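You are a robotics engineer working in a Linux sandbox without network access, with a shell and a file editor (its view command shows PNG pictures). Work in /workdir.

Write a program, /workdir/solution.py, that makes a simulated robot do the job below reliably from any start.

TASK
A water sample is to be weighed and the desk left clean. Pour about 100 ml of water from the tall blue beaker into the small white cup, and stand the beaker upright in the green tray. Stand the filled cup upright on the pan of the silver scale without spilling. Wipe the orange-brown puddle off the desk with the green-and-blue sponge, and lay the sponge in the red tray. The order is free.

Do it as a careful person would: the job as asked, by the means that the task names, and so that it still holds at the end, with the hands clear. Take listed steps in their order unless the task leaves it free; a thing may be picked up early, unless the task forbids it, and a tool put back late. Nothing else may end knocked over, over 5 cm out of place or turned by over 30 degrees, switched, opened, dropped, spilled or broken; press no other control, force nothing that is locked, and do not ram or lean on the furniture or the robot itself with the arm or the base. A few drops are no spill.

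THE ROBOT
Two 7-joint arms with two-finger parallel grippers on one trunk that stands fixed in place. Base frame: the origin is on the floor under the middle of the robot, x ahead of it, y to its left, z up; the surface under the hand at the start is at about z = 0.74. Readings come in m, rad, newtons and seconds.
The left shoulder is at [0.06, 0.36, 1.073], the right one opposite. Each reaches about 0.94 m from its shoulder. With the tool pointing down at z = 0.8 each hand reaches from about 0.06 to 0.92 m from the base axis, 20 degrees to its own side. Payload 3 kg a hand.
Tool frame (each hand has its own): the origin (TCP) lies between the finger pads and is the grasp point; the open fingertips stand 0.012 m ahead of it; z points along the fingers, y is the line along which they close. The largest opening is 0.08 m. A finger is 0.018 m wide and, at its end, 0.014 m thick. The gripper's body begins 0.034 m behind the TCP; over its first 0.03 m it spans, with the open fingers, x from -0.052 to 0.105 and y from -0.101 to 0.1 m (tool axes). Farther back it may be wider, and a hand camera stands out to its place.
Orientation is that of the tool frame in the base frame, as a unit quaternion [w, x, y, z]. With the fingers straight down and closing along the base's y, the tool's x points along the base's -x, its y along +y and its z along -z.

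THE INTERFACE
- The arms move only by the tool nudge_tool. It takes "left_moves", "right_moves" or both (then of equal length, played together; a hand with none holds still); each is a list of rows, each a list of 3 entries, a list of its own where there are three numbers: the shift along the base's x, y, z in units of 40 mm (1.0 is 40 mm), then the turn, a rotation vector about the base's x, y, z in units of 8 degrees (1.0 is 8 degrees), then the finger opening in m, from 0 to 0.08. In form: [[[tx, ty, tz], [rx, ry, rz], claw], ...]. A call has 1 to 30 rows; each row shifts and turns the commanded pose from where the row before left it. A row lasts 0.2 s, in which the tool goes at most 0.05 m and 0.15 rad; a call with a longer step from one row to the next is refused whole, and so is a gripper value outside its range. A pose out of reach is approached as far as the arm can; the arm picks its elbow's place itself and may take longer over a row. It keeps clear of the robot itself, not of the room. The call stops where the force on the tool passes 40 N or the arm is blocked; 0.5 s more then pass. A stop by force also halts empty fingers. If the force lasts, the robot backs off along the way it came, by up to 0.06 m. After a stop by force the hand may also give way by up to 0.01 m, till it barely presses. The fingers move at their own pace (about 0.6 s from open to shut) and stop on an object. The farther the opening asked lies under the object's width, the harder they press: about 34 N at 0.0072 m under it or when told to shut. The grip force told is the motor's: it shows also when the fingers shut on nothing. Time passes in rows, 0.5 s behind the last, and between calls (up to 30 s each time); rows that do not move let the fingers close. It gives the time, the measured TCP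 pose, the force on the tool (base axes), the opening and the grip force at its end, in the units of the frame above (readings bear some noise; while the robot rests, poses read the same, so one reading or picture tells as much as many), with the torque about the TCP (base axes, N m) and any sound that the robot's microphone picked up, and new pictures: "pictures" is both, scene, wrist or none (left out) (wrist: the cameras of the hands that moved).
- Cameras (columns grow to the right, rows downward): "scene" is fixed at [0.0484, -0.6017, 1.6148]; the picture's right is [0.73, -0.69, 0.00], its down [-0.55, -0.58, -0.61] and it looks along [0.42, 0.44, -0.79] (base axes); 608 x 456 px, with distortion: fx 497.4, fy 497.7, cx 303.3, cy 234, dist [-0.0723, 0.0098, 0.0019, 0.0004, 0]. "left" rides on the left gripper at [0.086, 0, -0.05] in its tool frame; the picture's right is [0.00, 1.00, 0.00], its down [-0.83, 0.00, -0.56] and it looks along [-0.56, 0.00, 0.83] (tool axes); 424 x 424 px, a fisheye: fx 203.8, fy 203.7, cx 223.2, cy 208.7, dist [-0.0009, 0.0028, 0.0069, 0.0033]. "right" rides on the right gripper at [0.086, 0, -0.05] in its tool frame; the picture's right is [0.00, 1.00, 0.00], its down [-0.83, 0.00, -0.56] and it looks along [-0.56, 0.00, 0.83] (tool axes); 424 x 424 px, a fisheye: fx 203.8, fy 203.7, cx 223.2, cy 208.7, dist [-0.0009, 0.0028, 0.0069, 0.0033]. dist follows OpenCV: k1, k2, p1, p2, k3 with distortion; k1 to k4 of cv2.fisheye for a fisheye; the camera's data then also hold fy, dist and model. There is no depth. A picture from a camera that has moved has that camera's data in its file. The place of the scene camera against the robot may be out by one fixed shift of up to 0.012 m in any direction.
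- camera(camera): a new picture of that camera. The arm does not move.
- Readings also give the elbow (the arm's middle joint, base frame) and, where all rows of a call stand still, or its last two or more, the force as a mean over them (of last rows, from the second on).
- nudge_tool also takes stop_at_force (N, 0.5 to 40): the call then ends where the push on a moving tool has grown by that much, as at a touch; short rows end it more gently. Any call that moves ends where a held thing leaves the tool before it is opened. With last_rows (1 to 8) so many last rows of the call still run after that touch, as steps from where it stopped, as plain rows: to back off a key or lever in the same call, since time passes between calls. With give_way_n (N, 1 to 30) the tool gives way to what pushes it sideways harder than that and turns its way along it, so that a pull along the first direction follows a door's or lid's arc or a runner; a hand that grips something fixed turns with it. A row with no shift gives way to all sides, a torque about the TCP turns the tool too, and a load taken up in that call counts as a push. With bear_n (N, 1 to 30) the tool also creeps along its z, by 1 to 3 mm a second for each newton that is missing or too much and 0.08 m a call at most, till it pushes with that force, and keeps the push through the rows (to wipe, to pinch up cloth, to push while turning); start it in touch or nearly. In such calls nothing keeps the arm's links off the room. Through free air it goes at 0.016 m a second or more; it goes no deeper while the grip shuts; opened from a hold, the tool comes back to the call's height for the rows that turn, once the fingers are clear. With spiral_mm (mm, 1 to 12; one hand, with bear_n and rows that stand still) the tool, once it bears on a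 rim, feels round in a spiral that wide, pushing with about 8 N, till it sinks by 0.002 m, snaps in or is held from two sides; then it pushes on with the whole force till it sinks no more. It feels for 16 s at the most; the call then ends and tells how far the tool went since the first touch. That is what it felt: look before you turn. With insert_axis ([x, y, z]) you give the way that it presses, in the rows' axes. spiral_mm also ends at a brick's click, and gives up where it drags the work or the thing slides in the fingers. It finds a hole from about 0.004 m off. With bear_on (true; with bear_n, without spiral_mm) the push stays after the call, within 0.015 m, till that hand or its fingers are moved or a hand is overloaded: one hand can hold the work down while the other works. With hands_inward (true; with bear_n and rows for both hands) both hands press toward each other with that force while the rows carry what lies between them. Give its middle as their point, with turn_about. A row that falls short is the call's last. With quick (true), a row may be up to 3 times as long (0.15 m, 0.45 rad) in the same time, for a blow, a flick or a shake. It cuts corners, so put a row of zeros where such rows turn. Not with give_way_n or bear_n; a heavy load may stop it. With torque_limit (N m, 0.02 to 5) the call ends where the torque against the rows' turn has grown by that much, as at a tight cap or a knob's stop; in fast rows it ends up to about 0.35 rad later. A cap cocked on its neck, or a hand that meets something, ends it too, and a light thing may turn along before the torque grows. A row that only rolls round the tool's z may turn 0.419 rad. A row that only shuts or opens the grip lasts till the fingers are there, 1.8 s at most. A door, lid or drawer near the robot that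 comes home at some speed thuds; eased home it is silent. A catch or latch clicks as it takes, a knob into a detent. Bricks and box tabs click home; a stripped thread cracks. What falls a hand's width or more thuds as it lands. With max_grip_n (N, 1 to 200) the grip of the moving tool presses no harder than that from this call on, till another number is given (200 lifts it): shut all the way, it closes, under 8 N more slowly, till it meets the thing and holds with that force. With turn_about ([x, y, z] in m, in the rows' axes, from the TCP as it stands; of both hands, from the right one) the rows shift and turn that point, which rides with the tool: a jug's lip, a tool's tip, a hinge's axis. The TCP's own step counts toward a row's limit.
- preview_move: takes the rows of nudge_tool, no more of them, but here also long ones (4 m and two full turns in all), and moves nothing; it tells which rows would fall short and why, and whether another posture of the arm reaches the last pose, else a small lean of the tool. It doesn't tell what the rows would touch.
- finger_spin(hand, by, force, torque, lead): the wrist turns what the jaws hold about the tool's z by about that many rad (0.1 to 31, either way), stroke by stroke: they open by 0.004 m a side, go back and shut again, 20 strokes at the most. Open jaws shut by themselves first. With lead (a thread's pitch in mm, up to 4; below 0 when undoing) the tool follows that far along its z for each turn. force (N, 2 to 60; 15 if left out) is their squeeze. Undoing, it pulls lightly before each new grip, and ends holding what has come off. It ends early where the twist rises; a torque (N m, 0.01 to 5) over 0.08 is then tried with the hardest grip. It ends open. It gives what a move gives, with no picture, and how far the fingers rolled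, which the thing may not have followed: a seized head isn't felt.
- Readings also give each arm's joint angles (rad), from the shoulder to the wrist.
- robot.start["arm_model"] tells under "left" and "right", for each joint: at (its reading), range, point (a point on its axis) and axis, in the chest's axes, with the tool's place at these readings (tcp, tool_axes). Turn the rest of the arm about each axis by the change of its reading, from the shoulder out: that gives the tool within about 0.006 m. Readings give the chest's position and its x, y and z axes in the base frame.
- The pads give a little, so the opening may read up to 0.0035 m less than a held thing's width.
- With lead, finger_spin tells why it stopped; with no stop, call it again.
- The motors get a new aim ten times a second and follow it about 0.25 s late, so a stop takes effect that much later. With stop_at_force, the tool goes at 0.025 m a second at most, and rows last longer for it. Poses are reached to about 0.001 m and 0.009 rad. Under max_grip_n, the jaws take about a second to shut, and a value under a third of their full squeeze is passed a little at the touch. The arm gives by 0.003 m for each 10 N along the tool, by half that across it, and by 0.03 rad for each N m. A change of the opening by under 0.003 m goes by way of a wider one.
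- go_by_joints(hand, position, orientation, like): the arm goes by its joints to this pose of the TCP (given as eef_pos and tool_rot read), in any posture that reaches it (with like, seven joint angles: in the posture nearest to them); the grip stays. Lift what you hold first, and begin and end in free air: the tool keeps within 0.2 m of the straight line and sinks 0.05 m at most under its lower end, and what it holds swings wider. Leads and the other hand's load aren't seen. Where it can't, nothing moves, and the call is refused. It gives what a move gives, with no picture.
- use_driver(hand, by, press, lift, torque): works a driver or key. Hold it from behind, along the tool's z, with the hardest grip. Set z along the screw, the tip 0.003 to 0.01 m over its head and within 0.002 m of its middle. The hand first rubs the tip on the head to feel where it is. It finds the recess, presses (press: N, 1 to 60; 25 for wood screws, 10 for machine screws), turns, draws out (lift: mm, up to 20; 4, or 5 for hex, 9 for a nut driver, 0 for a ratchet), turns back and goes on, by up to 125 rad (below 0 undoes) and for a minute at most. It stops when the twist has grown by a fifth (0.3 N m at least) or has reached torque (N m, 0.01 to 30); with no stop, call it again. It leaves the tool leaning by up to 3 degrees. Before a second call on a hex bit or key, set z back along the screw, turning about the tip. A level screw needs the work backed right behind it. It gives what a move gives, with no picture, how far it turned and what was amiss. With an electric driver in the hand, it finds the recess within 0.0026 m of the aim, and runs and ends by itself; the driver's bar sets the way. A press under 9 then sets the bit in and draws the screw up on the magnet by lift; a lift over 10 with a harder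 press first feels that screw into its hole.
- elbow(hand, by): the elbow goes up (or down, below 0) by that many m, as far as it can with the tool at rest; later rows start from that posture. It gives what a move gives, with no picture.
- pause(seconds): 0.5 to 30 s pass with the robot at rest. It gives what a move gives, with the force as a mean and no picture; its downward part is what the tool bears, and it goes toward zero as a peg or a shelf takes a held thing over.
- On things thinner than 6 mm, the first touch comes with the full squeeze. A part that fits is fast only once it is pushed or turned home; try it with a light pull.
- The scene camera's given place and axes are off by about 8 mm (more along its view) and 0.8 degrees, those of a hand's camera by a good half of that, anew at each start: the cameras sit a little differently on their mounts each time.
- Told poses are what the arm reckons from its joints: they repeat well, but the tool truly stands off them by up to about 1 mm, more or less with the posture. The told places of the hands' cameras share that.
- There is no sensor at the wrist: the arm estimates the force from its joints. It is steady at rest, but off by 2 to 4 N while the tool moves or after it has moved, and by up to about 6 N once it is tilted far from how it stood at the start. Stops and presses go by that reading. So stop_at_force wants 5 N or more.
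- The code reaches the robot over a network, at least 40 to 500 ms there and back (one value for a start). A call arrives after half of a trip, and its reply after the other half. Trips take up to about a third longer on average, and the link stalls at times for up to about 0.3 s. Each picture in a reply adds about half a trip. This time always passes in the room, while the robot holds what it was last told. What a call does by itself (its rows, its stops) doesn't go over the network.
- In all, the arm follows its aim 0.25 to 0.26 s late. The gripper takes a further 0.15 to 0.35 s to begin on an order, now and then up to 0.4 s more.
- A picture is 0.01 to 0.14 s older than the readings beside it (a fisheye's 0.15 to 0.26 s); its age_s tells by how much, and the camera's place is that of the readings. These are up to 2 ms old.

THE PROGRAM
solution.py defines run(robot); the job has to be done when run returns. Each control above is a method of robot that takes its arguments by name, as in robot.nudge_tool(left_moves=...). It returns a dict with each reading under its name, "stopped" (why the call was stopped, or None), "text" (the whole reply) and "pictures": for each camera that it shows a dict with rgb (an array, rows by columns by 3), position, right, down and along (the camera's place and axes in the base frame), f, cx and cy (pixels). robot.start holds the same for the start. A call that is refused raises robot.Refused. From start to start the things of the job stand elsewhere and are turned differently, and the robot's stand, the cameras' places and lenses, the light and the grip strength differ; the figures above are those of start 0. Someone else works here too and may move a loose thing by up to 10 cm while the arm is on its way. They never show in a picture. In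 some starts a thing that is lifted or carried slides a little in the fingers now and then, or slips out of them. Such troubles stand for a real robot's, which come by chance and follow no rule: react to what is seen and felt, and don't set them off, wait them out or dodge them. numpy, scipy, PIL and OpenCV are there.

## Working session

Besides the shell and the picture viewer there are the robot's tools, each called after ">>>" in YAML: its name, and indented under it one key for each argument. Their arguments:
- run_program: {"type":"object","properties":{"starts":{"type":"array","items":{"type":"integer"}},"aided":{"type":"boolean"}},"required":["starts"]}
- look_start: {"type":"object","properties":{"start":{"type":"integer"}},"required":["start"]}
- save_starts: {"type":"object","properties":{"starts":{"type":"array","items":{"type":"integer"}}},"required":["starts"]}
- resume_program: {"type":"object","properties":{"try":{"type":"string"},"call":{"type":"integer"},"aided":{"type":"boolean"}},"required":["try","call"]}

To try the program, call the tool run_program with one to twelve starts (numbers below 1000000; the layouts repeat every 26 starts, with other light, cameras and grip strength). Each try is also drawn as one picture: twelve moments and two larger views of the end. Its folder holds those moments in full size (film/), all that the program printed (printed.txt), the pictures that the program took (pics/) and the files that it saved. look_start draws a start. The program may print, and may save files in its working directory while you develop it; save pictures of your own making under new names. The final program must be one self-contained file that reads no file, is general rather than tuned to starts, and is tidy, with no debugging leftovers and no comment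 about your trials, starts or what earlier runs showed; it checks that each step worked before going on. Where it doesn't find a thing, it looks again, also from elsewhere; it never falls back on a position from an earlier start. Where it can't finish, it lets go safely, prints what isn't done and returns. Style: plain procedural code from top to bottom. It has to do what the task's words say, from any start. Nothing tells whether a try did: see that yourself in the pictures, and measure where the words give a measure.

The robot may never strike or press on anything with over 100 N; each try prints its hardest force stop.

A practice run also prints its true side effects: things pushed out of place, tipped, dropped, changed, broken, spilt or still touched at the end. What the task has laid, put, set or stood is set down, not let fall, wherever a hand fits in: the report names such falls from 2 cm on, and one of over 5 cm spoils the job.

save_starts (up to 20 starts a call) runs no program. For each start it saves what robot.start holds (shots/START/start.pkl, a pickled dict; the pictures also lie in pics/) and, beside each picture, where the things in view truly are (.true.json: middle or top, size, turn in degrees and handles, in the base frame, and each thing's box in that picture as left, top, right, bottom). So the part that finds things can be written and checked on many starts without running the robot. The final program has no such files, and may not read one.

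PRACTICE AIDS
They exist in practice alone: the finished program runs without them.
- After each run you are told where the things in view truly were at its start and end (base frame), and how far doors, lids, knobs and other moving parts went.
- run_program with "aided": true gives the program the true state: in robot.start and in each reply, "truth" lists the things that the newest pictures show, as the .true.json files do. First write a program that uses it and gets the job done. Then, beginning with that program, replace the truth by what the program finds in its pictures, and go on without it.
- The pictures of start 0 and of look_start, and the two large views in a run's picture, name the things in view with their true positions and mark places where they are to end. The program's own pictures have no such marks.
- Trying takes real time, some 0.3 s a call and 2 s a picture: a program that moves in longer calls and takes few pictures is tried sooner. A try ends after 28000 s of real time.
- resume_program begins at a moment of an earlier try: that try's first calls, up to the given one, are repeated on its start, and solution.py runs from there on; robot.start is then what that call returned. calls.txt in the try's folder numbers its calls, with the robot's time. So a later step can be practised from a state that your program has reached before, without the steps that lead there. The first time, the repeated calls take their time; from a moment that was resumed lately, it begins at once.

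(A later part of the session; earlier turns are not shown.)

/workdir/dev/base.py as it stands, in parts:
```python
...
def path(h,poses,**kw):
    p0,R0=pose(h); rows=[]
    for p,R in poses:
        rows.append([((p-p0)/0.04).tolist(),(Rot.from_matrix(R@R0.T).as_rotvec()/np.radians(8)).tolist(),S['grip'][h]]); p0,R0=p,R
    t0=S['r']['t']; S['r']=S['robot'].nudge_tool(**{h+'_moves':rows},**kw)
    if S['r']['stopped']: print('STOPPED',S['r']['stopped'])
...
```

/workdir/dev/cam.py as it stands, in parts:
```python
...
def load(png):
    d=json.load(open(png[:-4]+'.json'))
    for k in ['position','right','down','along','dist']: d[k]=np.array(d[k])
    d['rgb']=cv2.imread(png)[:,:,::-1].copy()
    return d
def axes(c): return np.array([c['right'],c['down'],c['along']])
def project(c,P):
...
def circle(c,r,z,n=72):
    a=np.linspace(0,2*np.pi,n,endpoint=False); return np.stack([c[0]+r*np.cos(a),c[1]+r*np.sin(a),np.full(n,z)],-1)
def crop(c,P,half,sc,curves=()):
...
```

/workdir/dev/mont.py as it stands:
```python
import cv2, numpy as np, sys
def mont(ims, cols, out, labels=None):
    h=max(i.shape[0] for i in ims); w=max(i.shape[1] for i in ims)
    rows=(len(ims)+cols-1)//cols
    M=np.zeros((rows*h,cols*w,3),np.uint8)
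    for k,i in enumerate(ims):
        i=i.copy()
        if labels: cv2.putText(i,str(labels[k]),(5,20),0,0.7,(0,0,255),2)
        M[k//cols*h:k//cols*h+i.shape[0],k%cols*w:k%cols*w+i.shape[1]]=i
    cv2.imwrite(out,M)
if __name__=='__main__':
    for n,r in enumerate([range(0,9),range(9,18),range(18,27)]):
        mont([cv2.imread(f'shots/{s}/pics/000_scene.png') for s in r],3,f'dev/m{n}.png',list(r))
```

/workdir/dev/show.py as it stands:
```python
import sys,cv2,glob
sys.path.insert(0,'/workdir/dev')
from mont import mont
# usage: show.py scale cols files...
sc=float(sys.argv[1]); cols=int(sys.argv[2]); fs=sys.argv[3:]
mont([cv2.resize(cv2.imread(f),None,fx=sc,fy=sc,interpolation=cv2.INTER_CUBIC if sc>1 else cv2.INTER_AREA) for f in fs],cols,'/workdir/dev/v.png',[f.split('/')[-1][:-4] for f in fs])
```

>>> run_program:
  starts: [26,27,28,29,30,31,32,33,34,35,36,37]
  aided: true

```text
start 26: the program ran to its end; ended at 10 s after 10 calls; force stops 0; side effects: sponge was laid on the spill, not wiped over it; picture: runs/016_start26/film.png
truly, at the start (base frame, m): blue beaker middle [0.531, -0.28, 0.8], turned 72.0 degrees; small white cup middle [0.503, -0.09, 0.779], turned 159.0 degrees; green pass tray middle [0.402, -0.456, 0.752], turned -179.0 degrees; kitchen scale pan top [0.568, 0.219, 0.758], turned -90.0 degrees; sponge middle [0.351, 0.105, 0.756]; red rework tray middle [0.65, -0.011, 0.752], turned 90.0 degrees; small monitor middle [0.659, -0.355, 0.932], turned 90.0 degrees; kitchen scale middle [0.55, 0.219, 0.749], turned -90.0 degrees; kitchen scale tare button middle [0.464, 0.164, 0.759], slid to -0.0 (shut 0.0, open 0.002); wire spool middle [0.798, -0.005, 0.755], turned 90.0 degrees
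truly, at the end (base frame, m): blue beaker middle [0.531, -0.28, 0.8], turned 72.0 degrees; small white cup middle [0.503, -0.09, 0.779], turned 159.0 degrees; green pass tray middle [0.402, -0.456, 0.752], turned -179.0 degrees; kitchen scale pan top [0.568, 0.219, 0.758], turned -90.0 degrees; sponge middle [0.351, 0.105, 0.756]; red rework tray middle [0.65, -0.011, 0.752], turned 90.0 degrees; small monitor middle [0.659, -0.355, 0.932], turned 90.0 degrees; kitchen scale tare button middle [0.464, 0.164, 0.759], slid to -0.0 (shut 0.0, open 0.002); kitchen scale middle [0.55, 0.219, 0.749], turned -90.0 degrees
truly, parts that move: kitchen scale tare button slides from 0 (shut) to 2 (open) mm: -0 at the start, -0 to -0 on the way, -0 at the end

start 27: the program ran to its end; ended at 9 s after 10 calls; force stops 0; side effects: sponge was laid on the spill, not wiped over it; picture: runs/016_start27/film.png
truly, at the start (base frame, m): blue beaker middle [0.628, -0.303, 0.8], turned -153.0 degrees; small white cup middle [0.601, 0.031, 0.779], turned 36.0 degrees; green pass tray middle [0.401, -0.47, 0.752], turned -93.0 degrees; kitchen scale pan top [0.67, 0.22, 0.758], turned -90.0 degrees; sponge middle [0.426, 0.243, 0.756]; red rework tray middle [0.752, -0.01, 0.752], turned 90.0 degrees; small monitor middle [0.761, -0.354, 0.932], turned 90.0 degrees; kitchen scale middle [0.652, 0.22, 0.749], turned -90.0 degrees; kitchen scale tare button middle [0.566, 0.165, 0.759], slid to -0.0 (shut 0.0, open 0.002)
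truly, at the end (base frame, m): blue beaker middle [0.628, -0.303, 0.8], turned -153.0 degrees; small white cup middle [0.601, 0.031, 0.779], turned 36.0 degrees; green pass tray middle [0.401, -0.47, 0.752], turned -93.0 degrees; kitchen scale pan top [0.67, 0.22, 0.758], turned -90.0 degrees; sponge middle [0.426, 0.243, 0.756]; red rework tray middle [0.752, -0.01, 0.752], turned 90.0 degrees; kitchen scale tare button middle [0.566, 0.165, 0.759], slid to -0.0 (shut 0.0, open 0.002); small monitor middle [0.761, -0.354, 0.932], turned 90.0 degrees; kitchen scale middle [0.652, 0.22, 0.749], turned -90.0 degrees
truly, parts that move: kitchen scale tare button slides from 0 (shut) to 2 (open) mm: -0 at the start, -0 to -0 on the way, -0 at the end

start 28: the program ran to its end; ended at 14 s after 10 calls; force stops 0; side effects: sponge was laid on the spill, not wiped over it; picture: runs/016_start28/film.png
truly, at the start (base frame, m): blue beaker middle [0.471, -0.195, 0.8], turned -82.0 degrees; small white cup middle [0.613, 0.076, 0.779], turned 0.0 degrees; green pass tray middle [0.461, -0.447, 0.752], turned -52.0 degrees; kitchen scale pan top [0.702, 0.27, 0.758], turned -90.0 degrees; sponge middle [0.332, 0.373, 0.756]; red rework tray middle [0.784, 0.04, 0.752], turned 90.0 degrees; small monitor middle [0.794, -0.304, 0.932], turned 90.0 degrees; kitchen scale tare button middle [0.598, 0.215, 0.759], slid to -0.0 (shut 0.0, open 0.002); kitchen scale middle [0.684, 0.27, 0.749], turned -90.0 degrees
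truly, at the end (base frame, m): blue beaker middle [0.471, -0.195, 0.8], turned -82.0 degrees; small white cup middle [0.613, 0.076, 0.779], turned 0.0 degrees; green pass tray middle [0.461, -0.447, 0.752], turned -52.0 degrees; kitchen scale pan top [0.702, 0.27, 0.758], turned -90.0 degrees; sponge middle [0.332, 0.373, 0.756]; red rework tray middle [0.784, 0.04, 0.752], turned 90.0 degrees; kitchen scale tare button middle [0.598, 0.215, 0.759], slid to -0.0 (shut 0.0, open 0.002); small monitor middle [0.794, -0.304, 0.932], turned 90.0 degrees; kitchen scale middle [0.684, 0.27, 0.749], turned -90.0 degrees
truly, parts that move: kitchen scale tare button slides from 0 (shut) to 2 (open) mm: -0 at the start, -0 to -0 on the way, -0 at the end

start 29: the program ran to its end; ended at 14 s after 10 calls; force stops 0; side effects: sponge was laid on the spill, not wiped over it; picture: runs/016_start29/film.png
truly, at the start (base frame, m): blue beaker middle [0.503, -0.004, 0.8], turned 160.0 degrees; small white cup middle [0.469, 0.141, 0.779], turned -158.0 degrees; green pass tray middle [0.397, -0.304, 0.752], turned 50.0 degrees; kitchen scale pan top [0.568, 0.308, 0.758], turned -90.0 degrees; sponge middle [0.367, 0.268, 0.756]; red rework tray middle [0.65, 0.078, 0.752], turned 90.0 degrees; small monitor middle [0.659, -0.266, 0.932], turned 90.0 degrees; kitchen scale middle [0.55, 0.308, 0.749], turned -90.0 degrees; kitchen scale tare button middle [0.464, 0.253, 0.759], slid to -0.0 (shut 0.0, open 0.002); guide rail middle [0.778, -0.061, 0.751], turned 98.0 degrees
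truly, at the end (base frame, m): blue beaker middle [0.503, -0.004, 0.8], turned 160.0 degrees; small white cup middle [0.469, 0.141, 0.779], turned -158.0 degrees; green pass tray middle [0.397, -0.304, 0.752], turned 50.0 degrees; kitchen scale pan top [0.568, 0.308, 0.758], turned -90.0 degrees; sponge middle [0.367, 0.268, 0.756]; red rework tray middle [0.65, 0.078, 0.752], turned 90.0 degrees; small monitor middle [0.659, -0.266, 0.932], turned 90.0 degrees; kitchen scale tare button middle [0.464, 0.253, 0.759], slid to -0.0 (shut 0.0, open 0.002); kitchen scale middle [0.55, 0.308, 0.749], turned -90.0 degrees
truly, parts that move: kitchen scale tare button slides from 0 (shut) to 2 (open) mm: -0 at the start, -0 to -0 on the way, -0 at the end

start 30: the program ran to its end; ended at 13 s after 10 calls; force stops 0; side effects: sponge was laid on the spill, not wiped over it; picture: runs/016_start30/film.png
truly, at the start (base frame, m): blue beaker middle [0.401, -0.18, 0.8], turned -75.0 degrees; small white cup middle [0.543, -0.088, 0.779], turned -107.0 degrees; green pass tray middle [0.539, -0.41, 0.752], turned 145.0 degrees; kitchen scale pan top [0.663, 0.17, 0.758], turned -90.0 degrees; sponge middle [0.421, 0.078, 0.756]; red rework tray middle [0.745, -0.06, 0.752], turned 90.0 degrees; small monitor middle [0.755, -0.404, 0.932], turned 90.0 degrees; kitchen scale middle [0.645, 0.17, 0.749], turned -90.0 degrees; kitchen scale tare button middle [0.559, 0.115, 0.759], slid to -0.0 (shut 0.0, open 0.002)
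truly, at the end (base frame, m): blue beaker middle [0.401, -0.18, 0.8], turned -75.0 degrees; small white cup middle [0.543, -0.088, 0.779], turned -107.0 degrees; green pass tray middle [0.539, -0.41, 0.752], turned 145.0 degrees; kitchen scale pan top [0.663, 0.17, 0.758], turned -90.0 degrees; sponge middle [0.421, 0.078, 0.756]; red rework tray middle [0.745, -0.06, 0.752], turned 90.0 degrees; kitchen scale tare button middle [0.559, 0.115, 0.759], slid to -0.0 (shut 0.0, open 0.002); small monitor middle [0.755, -0.404, 0.932], turned 90.0 degrees; kitchen scale middle [0.645, 0.17, 0.749], turned -90.0 degrees
truly, parts that move: kitchen scale tare button slides from 0 (shut) to 2 (open) mm: -0 at the start, -0 to -0 on the way, -0 at the end

start 31: the program ran to its end; ended at 13 s after 10 calls; force stops 0; side effects: sponge was laid on the spill, not wiped over it; picture: runs/016_start31/film.png
truly, at the start (base frame, m): blue beaker middle [0.575, -0.23, 0.8], turned 37.0 degrees; small white cup middle [0.398, -0.139, 0.779], turned 81.0 degrees; green pass tray middle [0.402, -0.331, 0.752], turned -168.0 degrees; kitchen scale pan top [0.619, 0.22, 0.758], turned -90.0 degrees; sponge middle [0.52, 0.001, 0.756]; red rework tray middle [0.701, -0.01, 0.752], turned 90.0 degrees; small monitor middle [0.711, -0.354, 0.932], turned 90.0 degrees; kitchen scale tare button middle [0.515, 0.165, 0.759], slid to -0.0 (shut 0.0, open 0.002); kitchen scale middle [0.601, 0.22, 0.749], turned -90.0 degrees
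truly, at the end (base frame, m): blue beaker middle [0.575, -0.23, 0.8], turned 37.0 degrees; small white cup middle [0.398, -0.139, 0.779], turned 81.0 degrees; green pass tray middle [0.402, -0.331, 0.752], turned -168.0 degrees; kitchen scale pan top [0.619, 0.22, 0.758], turned -90.0 degrees; sponge middle [0.52, 0.001, 0.756]; red rework tray middle [0.701, -0.01, 0.752], turned 90.0 degrees; kitchen scale tare button middle [0.515, 0.165, 0.759], slid to -0.0 (shut 0.0, open 0.002); small monitor middle [0.711, -0.354, 0.932], turned 90.0 degrees; kitchen scale middle [0.601, 0.22, 0.749], turned -90.0 degrees
truly, parts that move: kitchen scale tare button slides from 0 (shut) to 2 (open) mm: -0 at the start, -0 to -0 on the way, -0 at the end

start 32: the program ran to its end; ended at 12 s after 10 calls; force stops 0; side effects: sponge was laid on the spill, not wiped over it; picture: runs/016_start32/film.png
truly, at the start (base frame, m): blue beaker middle [0.552, -0.158, 0.8], turned -148.0 degrees; small white cup middle [0.394, -0.198, 0.779], turned -38.0 degrees; green pass tray middle [0.418, -0.402, 0.752], turned 139.0 degrees; kitchen scale pan top [0.607, 0.22, 0.758], turned -90.0 degrees; sponge middle [0.403, 0.271, 0.756]; red rework tray middle [0.689, -0.01, 0.752], turned 90.0 degrees; small monitor middle [0.698, -0.354, 0.932], turned 90.0 degrees; kitchen scale tare button middle [0.503, 0.165, 0.759], slid to -0.0 (shut 0.0, open 0.002); kitchen scale middle [0.589, 0.22, 0.749], turned -90.0 degrees
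truly, at the end (base frame, m): blue beaker middle [0.552, -0.158, 0.8], turned -148.0 degrees; small white cup middle [0.394, -0.198, 0.779], turned -38.0 degrees; green pass tray middle [0.418, -0.402, 0.752], turned 139.0 degrees; kitchen scale pan top [0.607, 0.22, 0.758], turned -90.0 degrees; sponge middle [0.403, 0.271, 0.756]; red rework tray middle [0.689, -0.01, 0.752], turned 90.0 degrees; kitchen scale tare button middle [0.503, 0.165, 0.759], slid to -0.0 (shut 0.0, open 0.002); small monitor middle [0.698, -0.354, 0.932], turned 90.0 degrees; kitchen scale middle [0.589, 0.22, 0.749], turned -90.0 degrees
truly, parts that move: kitchen scale tare button slides from 0 (shut) to 2 (open) mm: -0 at the start, -0 to -0 on the way, -0 at the end

start 33: the program ran to its end; ended at 14 s after 10 calls; force stops 0; side effects: sponge was laid on the spill, not wiped over it; picture: runs/016_start33/film.png
truly, at the start (base frame, m): blue beaker middle [0.533, -0.207, 0.8], turned 178.0 degrees; small white cup middle [0.526, -0.06, 0.779], turned 52.0 degrees; green pass tray middle [0.376, -0.559, 0.752], turned -149.0 degrees; kitchen scale pan top [0.632, 0.17, 0.758], turned -90.0 degrees; sponge middle [0.376, 0.084, 0.756]; red rework tray middle [0.714, -0.06, 0.752], turned 90.0 degrees; small monitor middle [0.723, -0.404, 0.932], turned 90.0 degrees; kitchen scale middle [0.614, 0.17, 0.749], turned -90.0 degrees; kitchen scale tare button middle [0.528, 0.115, 0.759], slid to -0.0 (shut 0.0, open 0.002)
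truly, at the end (base frame, m): blue beaker middle [0.533, -0.207, 0.8], turned 178.0 degrees; small white cup middle [0.526, -0.06, 0.779], turned 52.0 degrees; green pass tray middle [0.376, -0.559, 0.752], turned -149.0 degrees; kitchen scale pan top [0.632, 0.17, 0.758], turned -90.0 degrees; sponge middle [0.376, 0.084, 0.756]; red rework tray middle [0.714, -0.06, 0.752], turned 90.0 degrees; kitchen scale tare button middle [0.528, 0.115, 0.759], slid to -0.0 (shut 0.0, open 0.002); small monitor middle [0.723, -0.404, 0.932], turned 90.0 degrees; kitchen scale middle [0.614, 0.17, 0.749], turned -90.0 degrees
truly, parts that move: kitchen scale tare button slides from 0 (shut) to 2 (open) mm: -0 at the start, -0 to -0 on the way, -0 at the end

start 34: the program ran to its end; ended at 15 s after 10 calls; force stops 0; side effects: sponge was laid on the spill, not wiped over it; picture: runs/016_start34/film.png
truly, at the start (base frame, m): blue beaker middle [0.521, -0.137, 0.8], turned 154.0 degrees; small white cup middle [0.556, 0.076, 0.779], turned -180.0 degrees; green pass tray middle [0.358, -0.249, 0.752], turned -110.0 degrees; kitchen scale pan top [0.612, 0.22, 0.758], turned -90.0 degrees; sponge middle [0.306, 0.167, 0.756]; red rework tray middle [0.694, -0.01, 0.752], turned 90.0 degrees; small monitor middle [0.703, -0.354, 0.932], turned 90.0 degrees; kitchen scale middle [0.594, 0.22, 0.749], turned -90.0 degrees; kitchen scale tare button middle [0.508, 0.165, 0.759], slid to -0.0 (shut 0.0, open 0.002); guide rail middle [0.821, -0.149, 0.751], turned 98.0 degrees
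truly, at the end (base frame, m): blue beaker middle [0.521, -0.137, 0.8], turned 154.0 degrees; small white cup middle [0.556, 0.076, 0.779], turned -180.0 degrees; green pass tray middle [0.358, -0.249, 0.752], turned -110.0 degrees; kitchen scale pan top [0.612, 0.22, 0.758], turned -90.0 degrees; sponge middle [0.306, 0.167, 0.756]; red rework tray middle [0.694, -0.01, 0.752], turned 90.0 degrees; kitchen scale tare button middle [0.508, 0.165, 0.759], slid to -0.0 (shut 0.0, open 0.002); small monitor middle [0.703, -0.354, 0.932], turned 90.0 degrees; kitchen scale middle [0.594, 0.22, 0.749], turned -90.0 degrees
truly, parts that move: kitchen scale tare button slides from 0 (shut) to 2 (open) mm: -0 at the start, -0 to -0 on the way, -0 at the end

start 35: the program ran to its end; ended at 11 s after 10 calls; force stops 0; side effects: sponge was laid on the spill, not wiped over it; picture: runs/016_start35/film.png
truly, at the start (base frame, m): blue beaker middle [0.491, -0.245, 0.8], turned -8.0 degrees; small white cup middle [0.49, -0.121, 0.779], turned -81.0 degrees; green pass tray middle [0.403, -0.407, 0.752], turned -159.0 degrees; kitchen scale pan top [0.568, 0.208, 0.758], turned -90.0 degrees; sponge middle [0.367, 0.127, 0.756]; red rework tray middle [0.776, 0.162, 0.752], turned 92.0 degrees; small monitor middle [0.659, -0.366, 0.932], turned 90.0 degrees; kitchen scale middle [0.55, 0.208, 0.749], turned -90.0 degrees; kitchen scale tare button middle [0.464, 0.153, 0.759], slid to -0.0 (shut 0.0, open 0.002)
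truly, at the end (base frame, m): blue beaker middle [0.491, -0.245, 0.8], turned -8.0 degrees; small white cup middle [0.49, -0.121, 0.779], turned -81.0 degrees; green pass tray middle [0.403, -0.407, 0.752], turned -159.0 degrees; kitchen scale pan top [0.568, 0.208, 0.758], turned -90.0 degrees; sponge middle [0.367, 0.127, 0.756]; red rework tray middle [0.776, 0.162, 0.752], turned 92.0 degrees; small monitor middle [0.659, -0.366, 0.932], turned 90.0 degrees; kitchen scale tare button middle [0.464, 0.153, 0.759], slid to -0.0 (shut 0.0, open 0.002); kitchen scale middle [0.55, 0.208, 0.749], turned -90.0 degrees
truly, parts that move: kitchen scale tare button slides from 0 (shut) to 2 (open) mm: -0 at the start, -0 to -0 on the way, -0 at the end

start 36: the program ran to its end; ended at 15 s after 10 calls; force stops 0; side effects: sponge was laid on the spill, not wiped over it; picture: runs/016_start36/film.png
truly, at the start (base frame, m): blue beaker middle [0.558, -0.372, 0.8], turned -62.0 degrees; small white cup middle [0.594, -0.203, 0.779], turned 116.0 degrees; green pass tray middle [0.364, -0.431, 0.752], turned 74.0 degrees; kitchen scale pan top [0.652, 0.22, 0.758], turned -90.0 degrees; sponge middle [0.485, -0.053, 0.756]; red rework tray middle [0.703, 0.03, 0.752], turned -177.0 degrees; small monitor middle [0.744, -0.354, 0.932], turned 90.0 degrees
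truly, at the end (base frame, m): blue beaker middle [0.558, -0.372, 0.8], turned -62.0 degrees; small white cup middle [0.594, -0.203, 0.779], turned 116.0 degrees; green pass tray middle [0.364, -0.431, 0.752], turned 74.0 degrees; kitchen scale pan top [0.652, 0.22, 0.758], turned -90.0 degrees; sponge middle [0.485, -0.053, 0.756]; red rework tray middle [0.703, 0.03, 0.752], turned -177.0 degrees; kitchen scale tare button middle [0.548, 0.165, 0.759], slid to -0.0 (shut 0.0, open 0.002); small monitor middle [0.744, -0.354, 0.932], turned 90.0 degrees; kitchen scale middle [0.634, 0.22, 0.749], turned -90.0 degrees
truly, parts that move: kitchen scale tare button slides from 0 (shut) to 2 (open) mm: -0 at the start, -0 to -0 on the way, -0 at the end

start 37: the program ran to its end; ended at 12 s after 10 calls; force stops 0; side effects: sponge was laid on the spill, not wiped over it; picture: runs/016_start37/film.png
truly, at the start (base frame, m): blue beaker middle [0.474, -0.005, 0.8], turned -71.0 degrees; small white cup middle [0.476, -0.108, 0.779], turned -26.0 degrees; green pass tray middle [0.32, -0.498, 0.752], turned -22.0 degrees; kitchen scale pan top [0.568, 0.208, 0.758], turned -90.0 degrees; sponge middle [0.355, 0.154, 0.756]; red rework tray middle [0.643, 0.026, 0.752], turned -3.0 degrees; small monitor middle [0.659, -0.366, 0.932], turned 90.0 degrees; kitchen scale tare button middle [0.464, 0.153, 0.759], slid to -0.0 (shut 0.0, open 0.002); kitchen scale middle [0.55, 0.208, 0.749], turned -90.0 degrees; guide rail middle [0.778, -0.161, 0.751], turned 98.0 degrees
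truly, at the end (base frame, m): blue beaker middle [0.474, -0.005, 0.8], turned -71.0 degrees; small white cup middle [0.476, -0.108, 0.779], turned -26.0 degrees; green pass tray middle [0.32, -0.498, 0.752], turned -22.0 degrees; kitchen scale pan top [0.568, 0.208, 0.758], turned -90.0 degrees; sponge middle [0.355, 0.154, 0.756]; red rework tray middle [0.643, 0.026, 0.752], turned -3.0 degrees; small monitor middle [0.659, -0.366, 0.932], turned 90.0 degrees; kitchen scale tare button middle [0.464, 0.153, 0.759], slid to -0.0 (shut 0.0, open 0.002); kitchen scale middle [0.55, 0.208, 0.749], turned -90.0 degrees
truly, parts that move: kitchen scale tare button slides from 0 (shut) to 2 (open) mm: -0 at the start, -0 to -0 on the way, -0 at the end
```

```bash
cd /workdir; ls runs/016_start28/pics | head -20; python dev/show.py 0.75 6 runs/016_start28/pics/00[1-9]_*.png runs/016_start37/pics/00[1-9]_*.png runs/016_start31/pics/00[1-9]_*.png
```

```text
000_left.json
000_left.png
000_right.json
000_right.png
000_scene.json
000_scene.png
003_left.json
003_left.png
004_right.json
004_right.png
007_left.json
007_left.png
008_right.json
008_right.png
011_left.json
011_left.png
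012_right.json
012_right.png
```

```bash
cd /workdir; f(){ ls runs/016_start$1/pics/0*_*.png | grep -v '/000_'; }; python dev/show.py 0.75 6 $(f 28) $(f 37) $(f 31) && echo ok
```

```text
ok
```

View /workdir/dev/v.png

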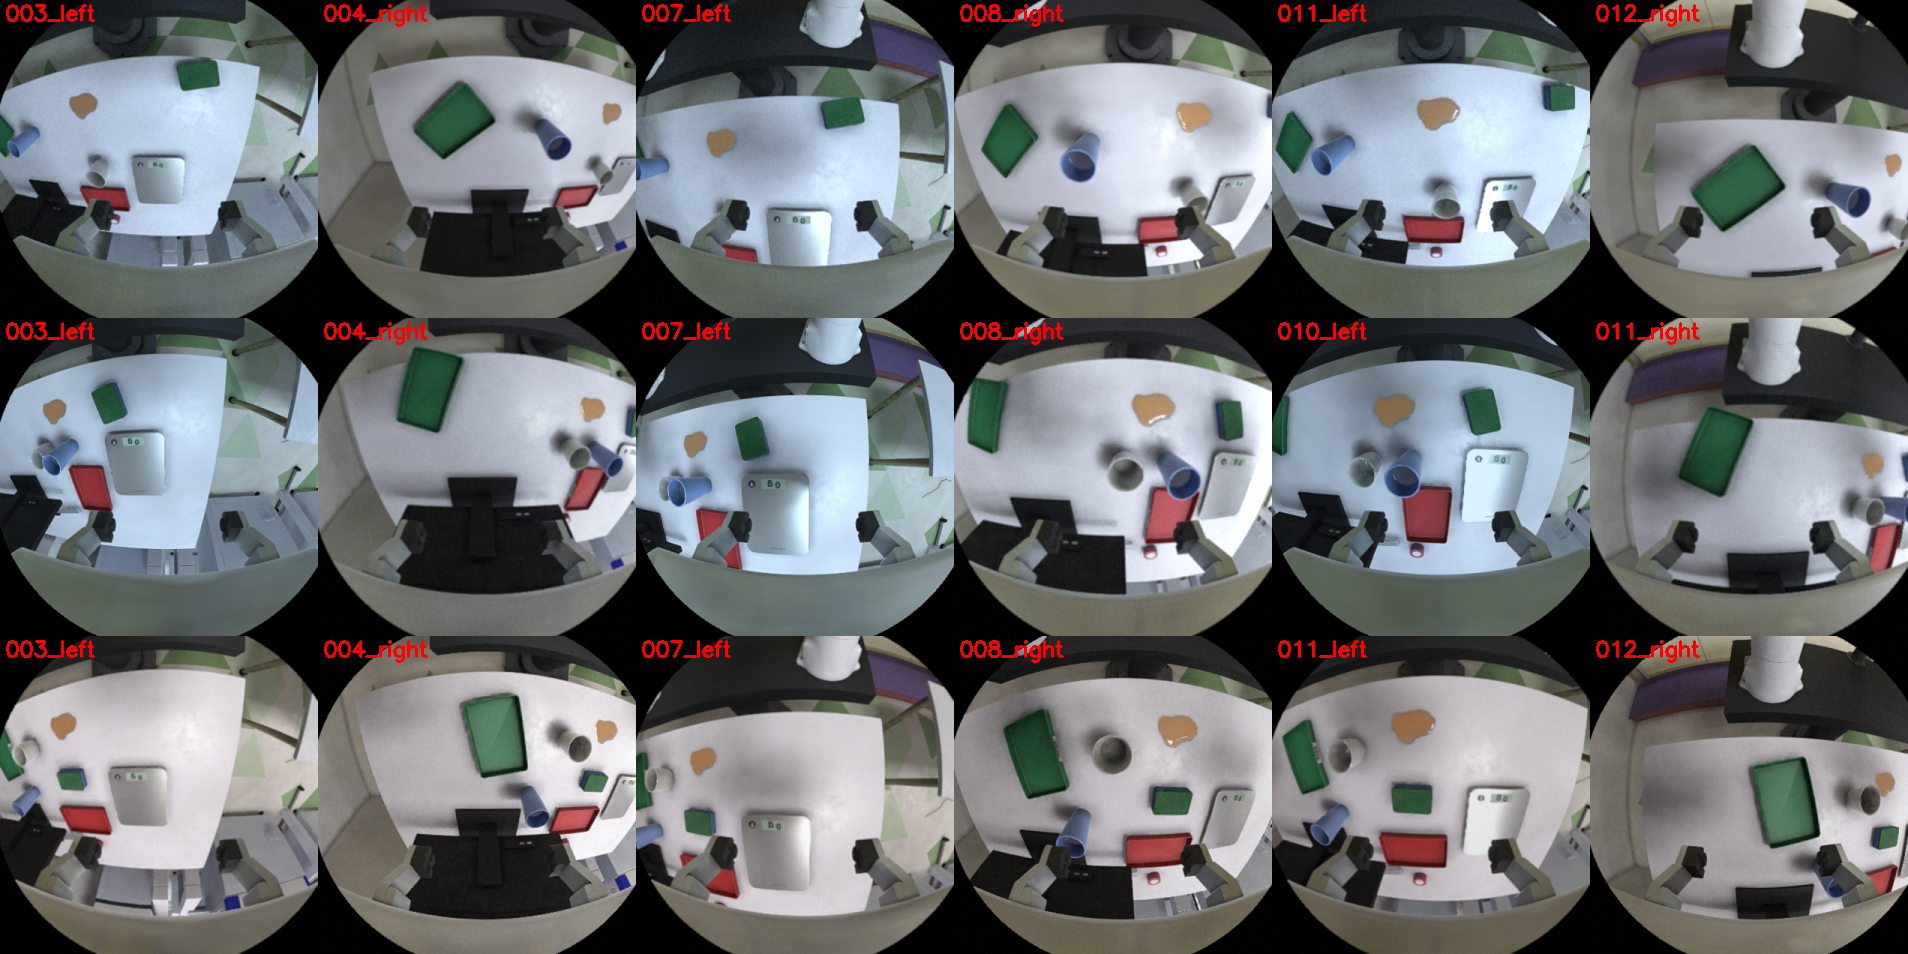

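```bash
cd /workdir; cat > dev/t.py <<'E'
from cam import *; from mont import mont
import os,glob; os.chdir('/workdir')
ims=[]
for s in (26,27,28,29,30,31):
  for h in ('left','right'):
    fs=[f for f in sorted(glob.glob(f'runs/016_start{s}/pics/*_{h}.png')) if '/000_' not in f]
    G=[]
    for f in fs:
        g=cv2.imread(f).astype(np.float32); w=np.percentile(g[100:300,60:364].reshape(-1,3),75,axis=0); G.append((g/w))
    m=np.max(G,0)
    ims.append(cv2.resize(np.clip(np.hstack([m[250:350,85:175],m[250:350,270:360]])*220,0,255).astype(np.uint8),None,fx=2.6,fy=2.6,interpolation=cv2.INTER_CUBIC))
mont(ims,4,'dev/v.png')
E
python dev/t.py && echo ok
```

```text
ok
```

View /workdir/dev/v.png

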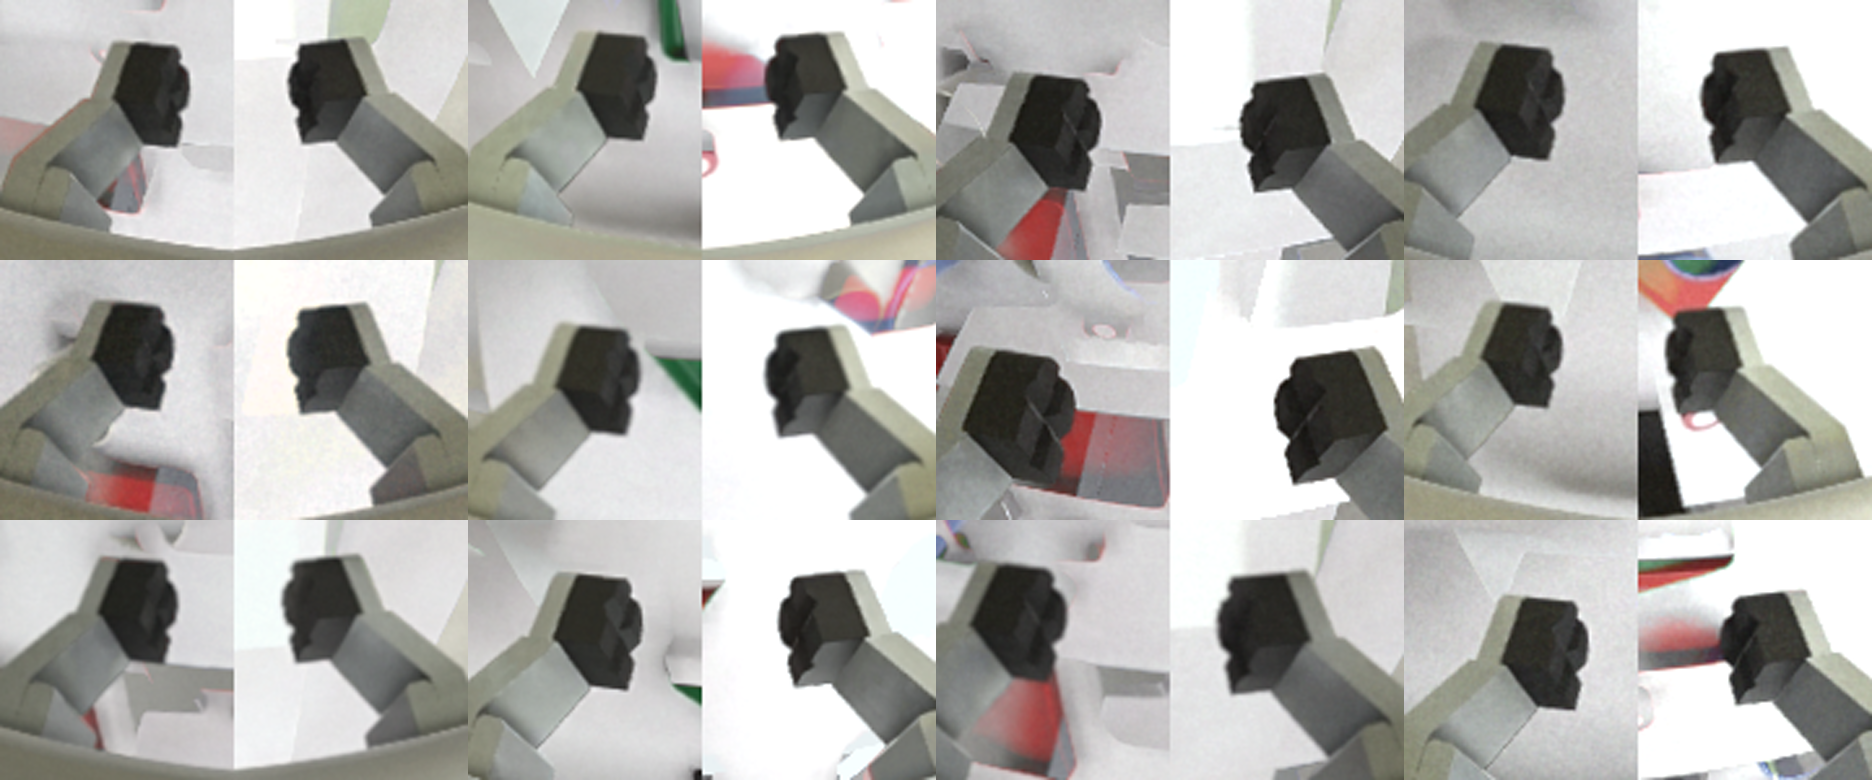

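```bash
cd /workdir; python - <<'E'
import json,glob,pickle,numpy as np,collections
from scipy.spatial.transform import Rotation as Rot
cnt=collections.Counter()
for s in list(range(40))+[52,78,104,130,156,182,208,234,260,286]:
    d=pickle.load(open(f'shots/{s}/start.pkl','rb'))
    for h in ('left','right'):
        c=d['pictures'][h]; q=d[h+'_tool_rot']; R=Rot.from_quat([*q[1:],q[0]]).as_matrix()
        cnt[(h,round(c['f']),round(c['cx']),round(c['cy']),c['rgb'].shape,tuple(np.round(R.T@(np.array(c['position'])-d[h+'_eef_pos']),2)+0),tuple(np.round(R.T@c['along'],1)+0))]+=1
for k,v in cnt.items(): print(v,[tuple(float(x) for x in a) if isinstance(a,tuple) else a for a in k])
for f in sorted(glob.glob('runs/016_start29/pics/*left.json')):
    d=json.load(open(f)); print(f[-13:],d['f'],d['cx'],d['cy'],d['position'],d['dist'])
E
f(){ ls runs/016_start$1/pics/0*_left.png; }; python dev/show.py 1 4 $(f 29)
```

```text
49 ['left', 204, 223, 209, (424.0, 424.0, 3.0), (0.09, 0.0, -0.05), (-0.6, 0.0, 0.8)]
49 ['right', 204, 223, 209, (424.0, 424.0, 3.0), (0.09, 0.0, -0.05), (-0.6, 0.0, 0.8)]
1 ['right', 204, 223, 209, (424.0, 424.0, 3.0), (0.08, 0.0, -0.05), (-0.6, 0.0, 0.8)]
1 ['left', 204, 223, 209, (424.0, 424.0, 3.0), (0.08, 0.0, -0.04), (-0.6, 0.0, 0.8)]
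000_left.json 203.8 223.2 208.7 [0.4525, 0.3777, 1.163] [-0.0009, 0.0028, 0.0069, 0.0033]
003_left.json 203.8 223.2 208.7 [0.3135, 0.3007, 1.1307] [-0.0009, 0.0028, 0.0069, 0.0033]
007_left.json 203.8 223.2 208.7 [0.4109, 0.2809, 1.1056] [-0.0009, 0.0028, 0.0069, 0.0033]
011_left.json 203.8 223.2 208.7 [0.3538, 0.0615, 1.0853] [-0.0009, 0.0028, 0.0069, 0.0033]
```

View /workdir/dev/v.png

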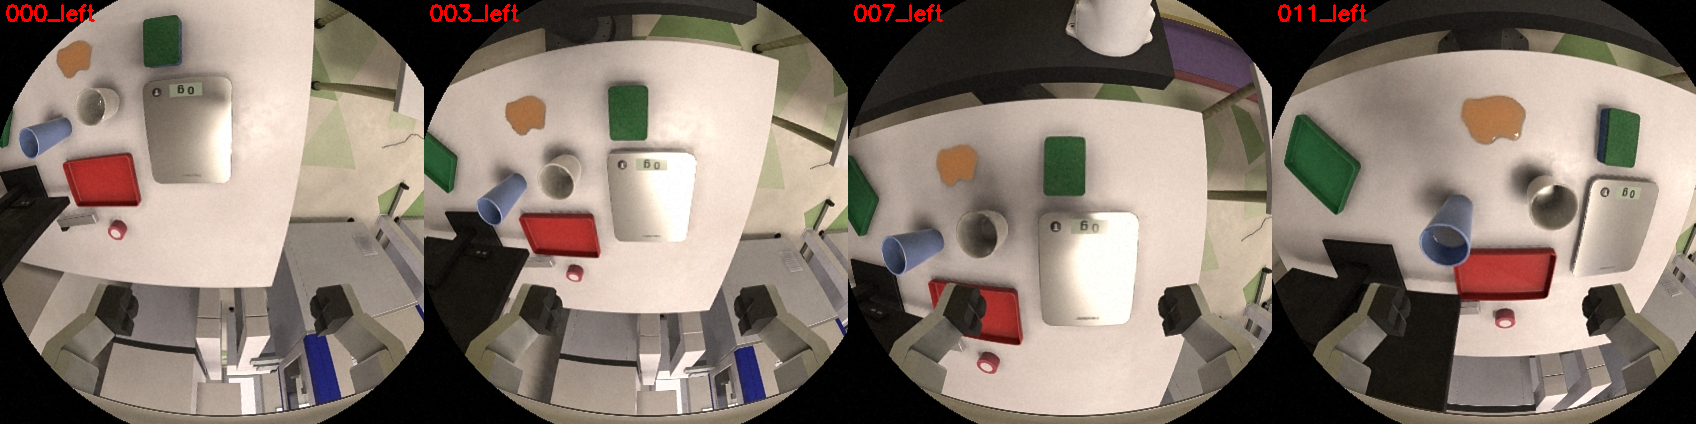

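```bash
cd /workdir; ls runs/004_start0/*.pkl runs/003_start0/*.pkl | tr '\n' ' '; python - <<'E'
import glob,pickle,sys,cv2
sys.path.insert(0,'dev')
from mont import mont
fs=sorted(glob.glob('runs/00[34]_start0/snap*.pkl'))
ims=[];lab=[]
for f in fs:
    r=pickle.load(open(f,'rb'))
    for h,c in r['pictures'].items():
        if h!='scene': ims.append(cv2.resize(c['rgb'][:,:,::-1],None,fx=.6,fy=.6,interpolation=cv2.INTER_AREA)); lab.append(f[7]+f[20:23]+h[0])
mont(ims,7,'dev/v.png',lab)
E
```

```text
runs/003_start0/snap001_left.pkl runs/003_start0/snap002_right.pkl runs/003_start0/snap003_right.pkl runs/003_start0/snap004_right.pkl runs/003_start0/snap005_left.pkl runs/003_start0/snap006_left.pkl runs/004_start0/snap001_right.pkl runs/004_start0/snap002_right.pkl runs/004_start0/snap003_right.pkl runs/004_start0/snap004_right.pkl runs/004_start0/snap005_right.pkl runs/004_start0/snap006_right.pkl runs/004_start0/snap007_right_20.pkl runs/004_start0/snap008_right_35.pkl runs/004_start0/snap009_right_45.pkl runs/004_start0/snap010_right_50.pkl runs/004_start0/snap011_right_55.pkl runs/004_start0/snap012_scene.pkl runs/004_start0/snap013_right_60.pkl runs/004_start0/snap014_right_65.pkl runs/004_start0/snap015_right_70.pkl runs/004_start0/snap016_scene.pkl runs/004_start0/snap017_right.pkl runs/004_start0/snap018_right.pkl runs/004_start0/snap019_right.pkl runs/004_start0/snap020_right.pkl runs/004_start0/snap021_right.pkl runs/004_start0/snap022_right.pkl runs/004_start0/snap023_right.pkl runs/004_start0/snap024_right.pkl runs/004_start0/snap025_left.pkl runs/004_start0/snap026_left.pkl runs/004_start0/snap027_left.pkl runs/004_start0/snap028_left.pkl runs/004_start0/snap029_left.pkl runs/004_start0/snap030_left.pkl runs/004_start0/snap031_left.pkl runs/004_start0/snap032_scene.pkl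 
```

View /workdir/dev/v.png

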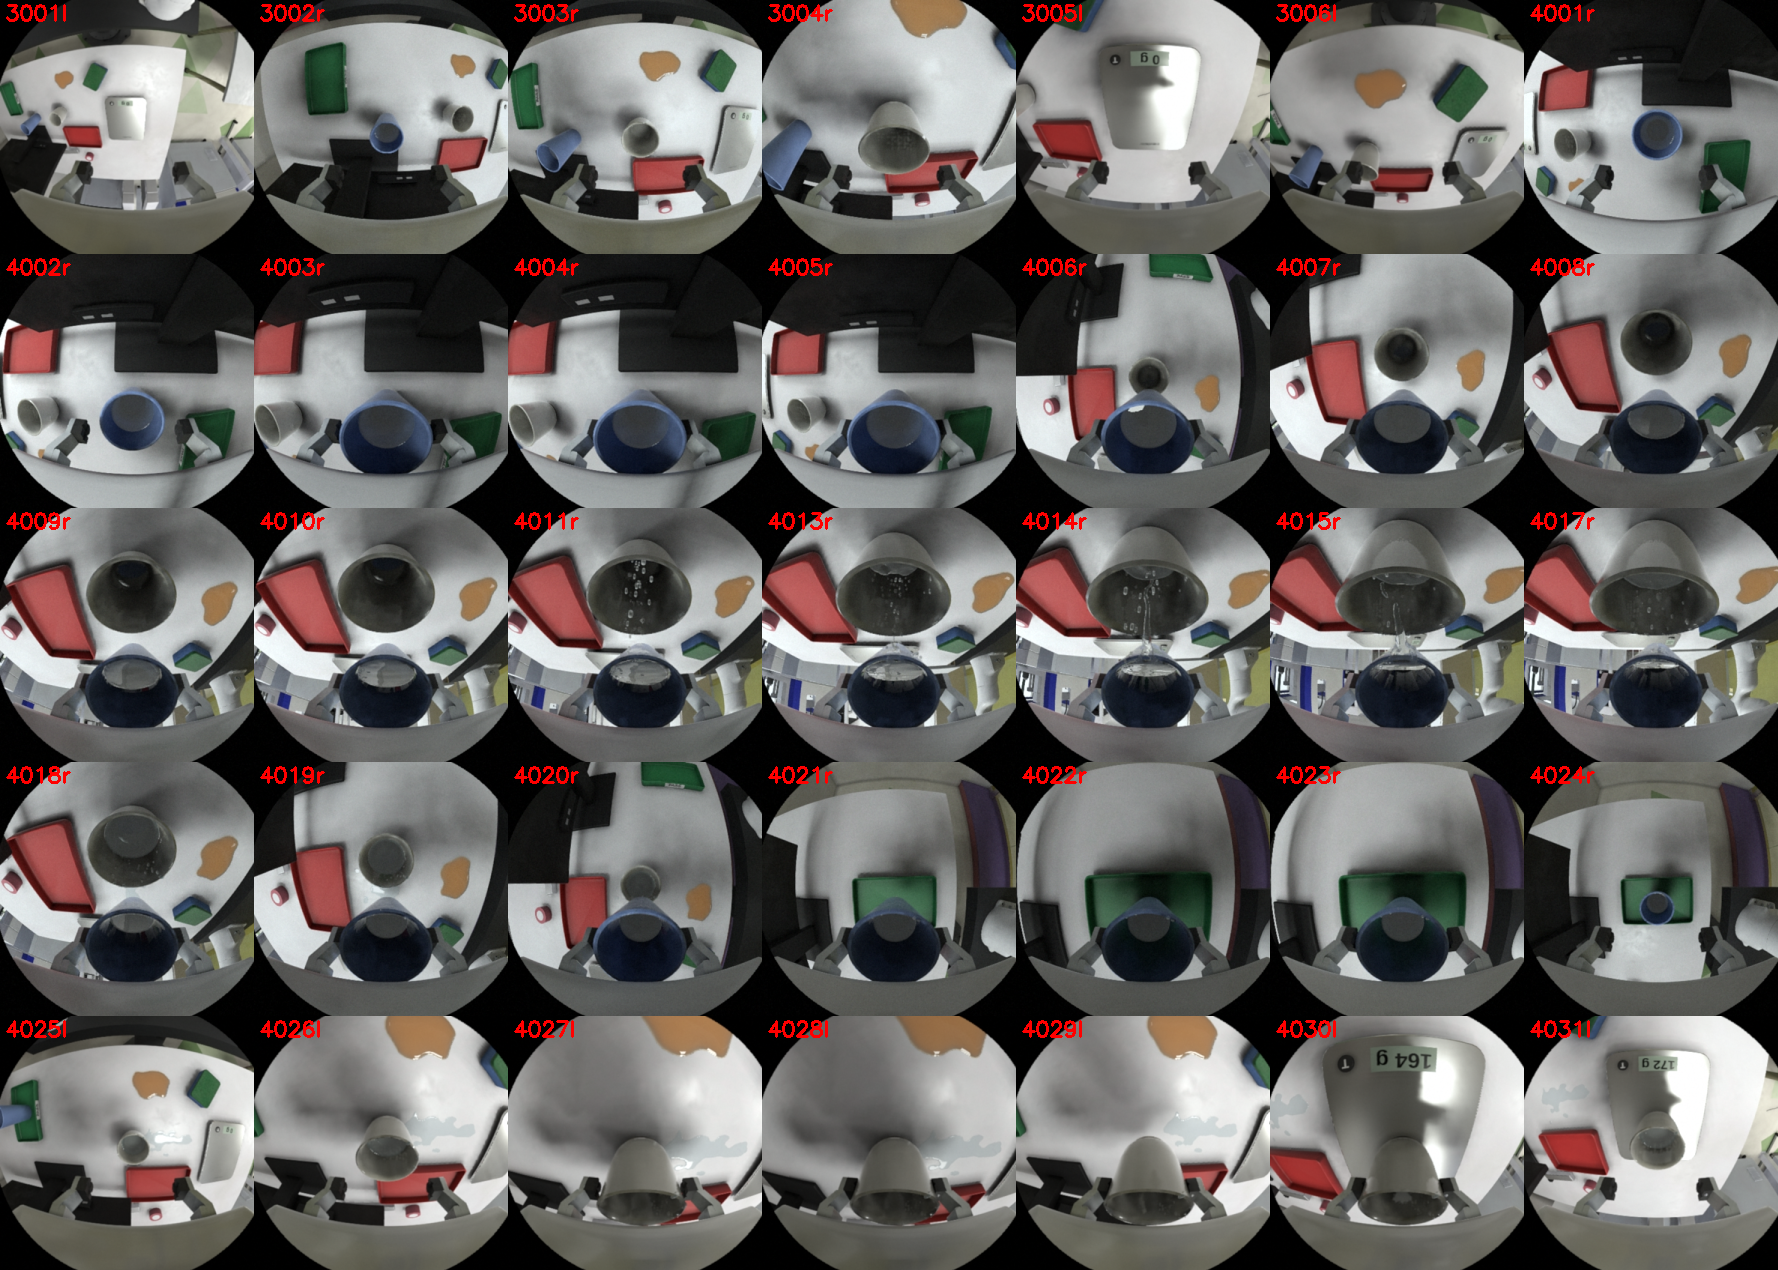

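```bash
cd /workdir; cat > dev/ba.py <<'E'
from cam import *; from mont import mont
import os,glob; os.chdir('/workdir')
from scipy.optimize import minimize
from scipy.spatial.transform import Rotation as Rot
from scipy.ndimage import map_coordinates as mc
def get(k):
    r=pickle.load(open(glob.glob(f'runs/00{k//1000}_start0/snap{k%1000:03d}*.pkl')[0],'rb')); c=dict(r['pictures']['right'])
    for a in ['position','right','down','along','dist']: c[a]=np.array(c[a],float)
    return c,{t['name']:t for t in r['truth']}
def adj(c,x):
    c=dict(c); A=axes(c); c['position']=c['position']+x[:3]/1000@A; A=Rot.from_rotvec(np.radians(x[3:6])/4).as_matrix()@A
    c['right'],c['down'],c['along']=A; return c
V=[(get(k),'small white cup',.818) for k in (3002,3003,3004,4001,4002,4006,4007,4008,4009,4019)]+[(get(k),'blue beaker',.86) for k in (3002,3003,4001,4002,4003,4024)]
def cost(x,L):
    s=0
    for ((c,T),n,z),l in zip(V,L):
        c2=adj(c,x); ce=T[n]['centre']; d=np.linalg.norm(c['position']-[ce[0],ce[1],z])/204*0.6
        def at(r):
            uv=project(c2,circle(ce,r,z,120)); return mc(l,[uv[:,1],uv[:,0]],order=1,mode='nearest')
        ri,ro=(x[6:8] if z<.85 else x[8:10])/1000
        s+=np.tanh((at(ri+d)-at(ri-d))/0.15).mean()+np.tanh(np.abs(at(ro+d)-at(ro-d))/0.15).mean()
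    return -s
x=np.array([0,0,0,0,0,0,32.5,35.5,30.3,32.5])
for sg in (2.5,1.3,0.7):
    L=[cv2.GaussianBlur(np.log(c['rgb'].mean(2)+8),(0,0),sg) for (c,T),n,z in V]
    if sg>1: r=minimize(lambda y:cost(np.r_[y,x[6:]],L),x[:6],method='Powell',options=dict(xtol=1e-2,ftol=1e-5)); x[:6]=r.x
    else: r=minimize(cost,x,args=(L,),method='BFGS',options=dict(eps=0.03)); x=r.x
    print(np.round(x,2),r.fun)
np.save('dev/x0right.npy',x)
ims=[]
for (c,T),n,z in [V[i] for i in (1,2,6,8,12,13,14,15)]:
    ce=T[n]['centre']; c2=adj(c,x); c2['rgb']=(255*(c['rgb']/255)**.6).astype(np.uint8); rr=(x[6:8] if z<.85 else x[8:10])/1000
    half=int(204*0.045/np.linalg.norm(c['position']-[ce[0],ce[1],z]))
    ims.append(crop(c2,[ce[0],ce[1],z],half,200/half,[circle(ce,r,z,24) for r in rr]))
mont(ims,4,'dev/v.png')
E
cd dev; python ba.py && echo ok
```

```text
[ 0.86 -3.72 -4.07 -0.58 -1.58 -0.21 32.5  35.5  30.3  32.5 ] -15.271750175908906
[ 0.93 -3.55 -3.79 -0.87 -1.37 -0.26 32.5  35.5  30.3  32.5 ] -18.200932950283516
[ 0.28 -3.3  -4.48 -1.17 -2.1  -0.56 33.34 33.48 29.92 33.11] -20.925105357721865
ok
```

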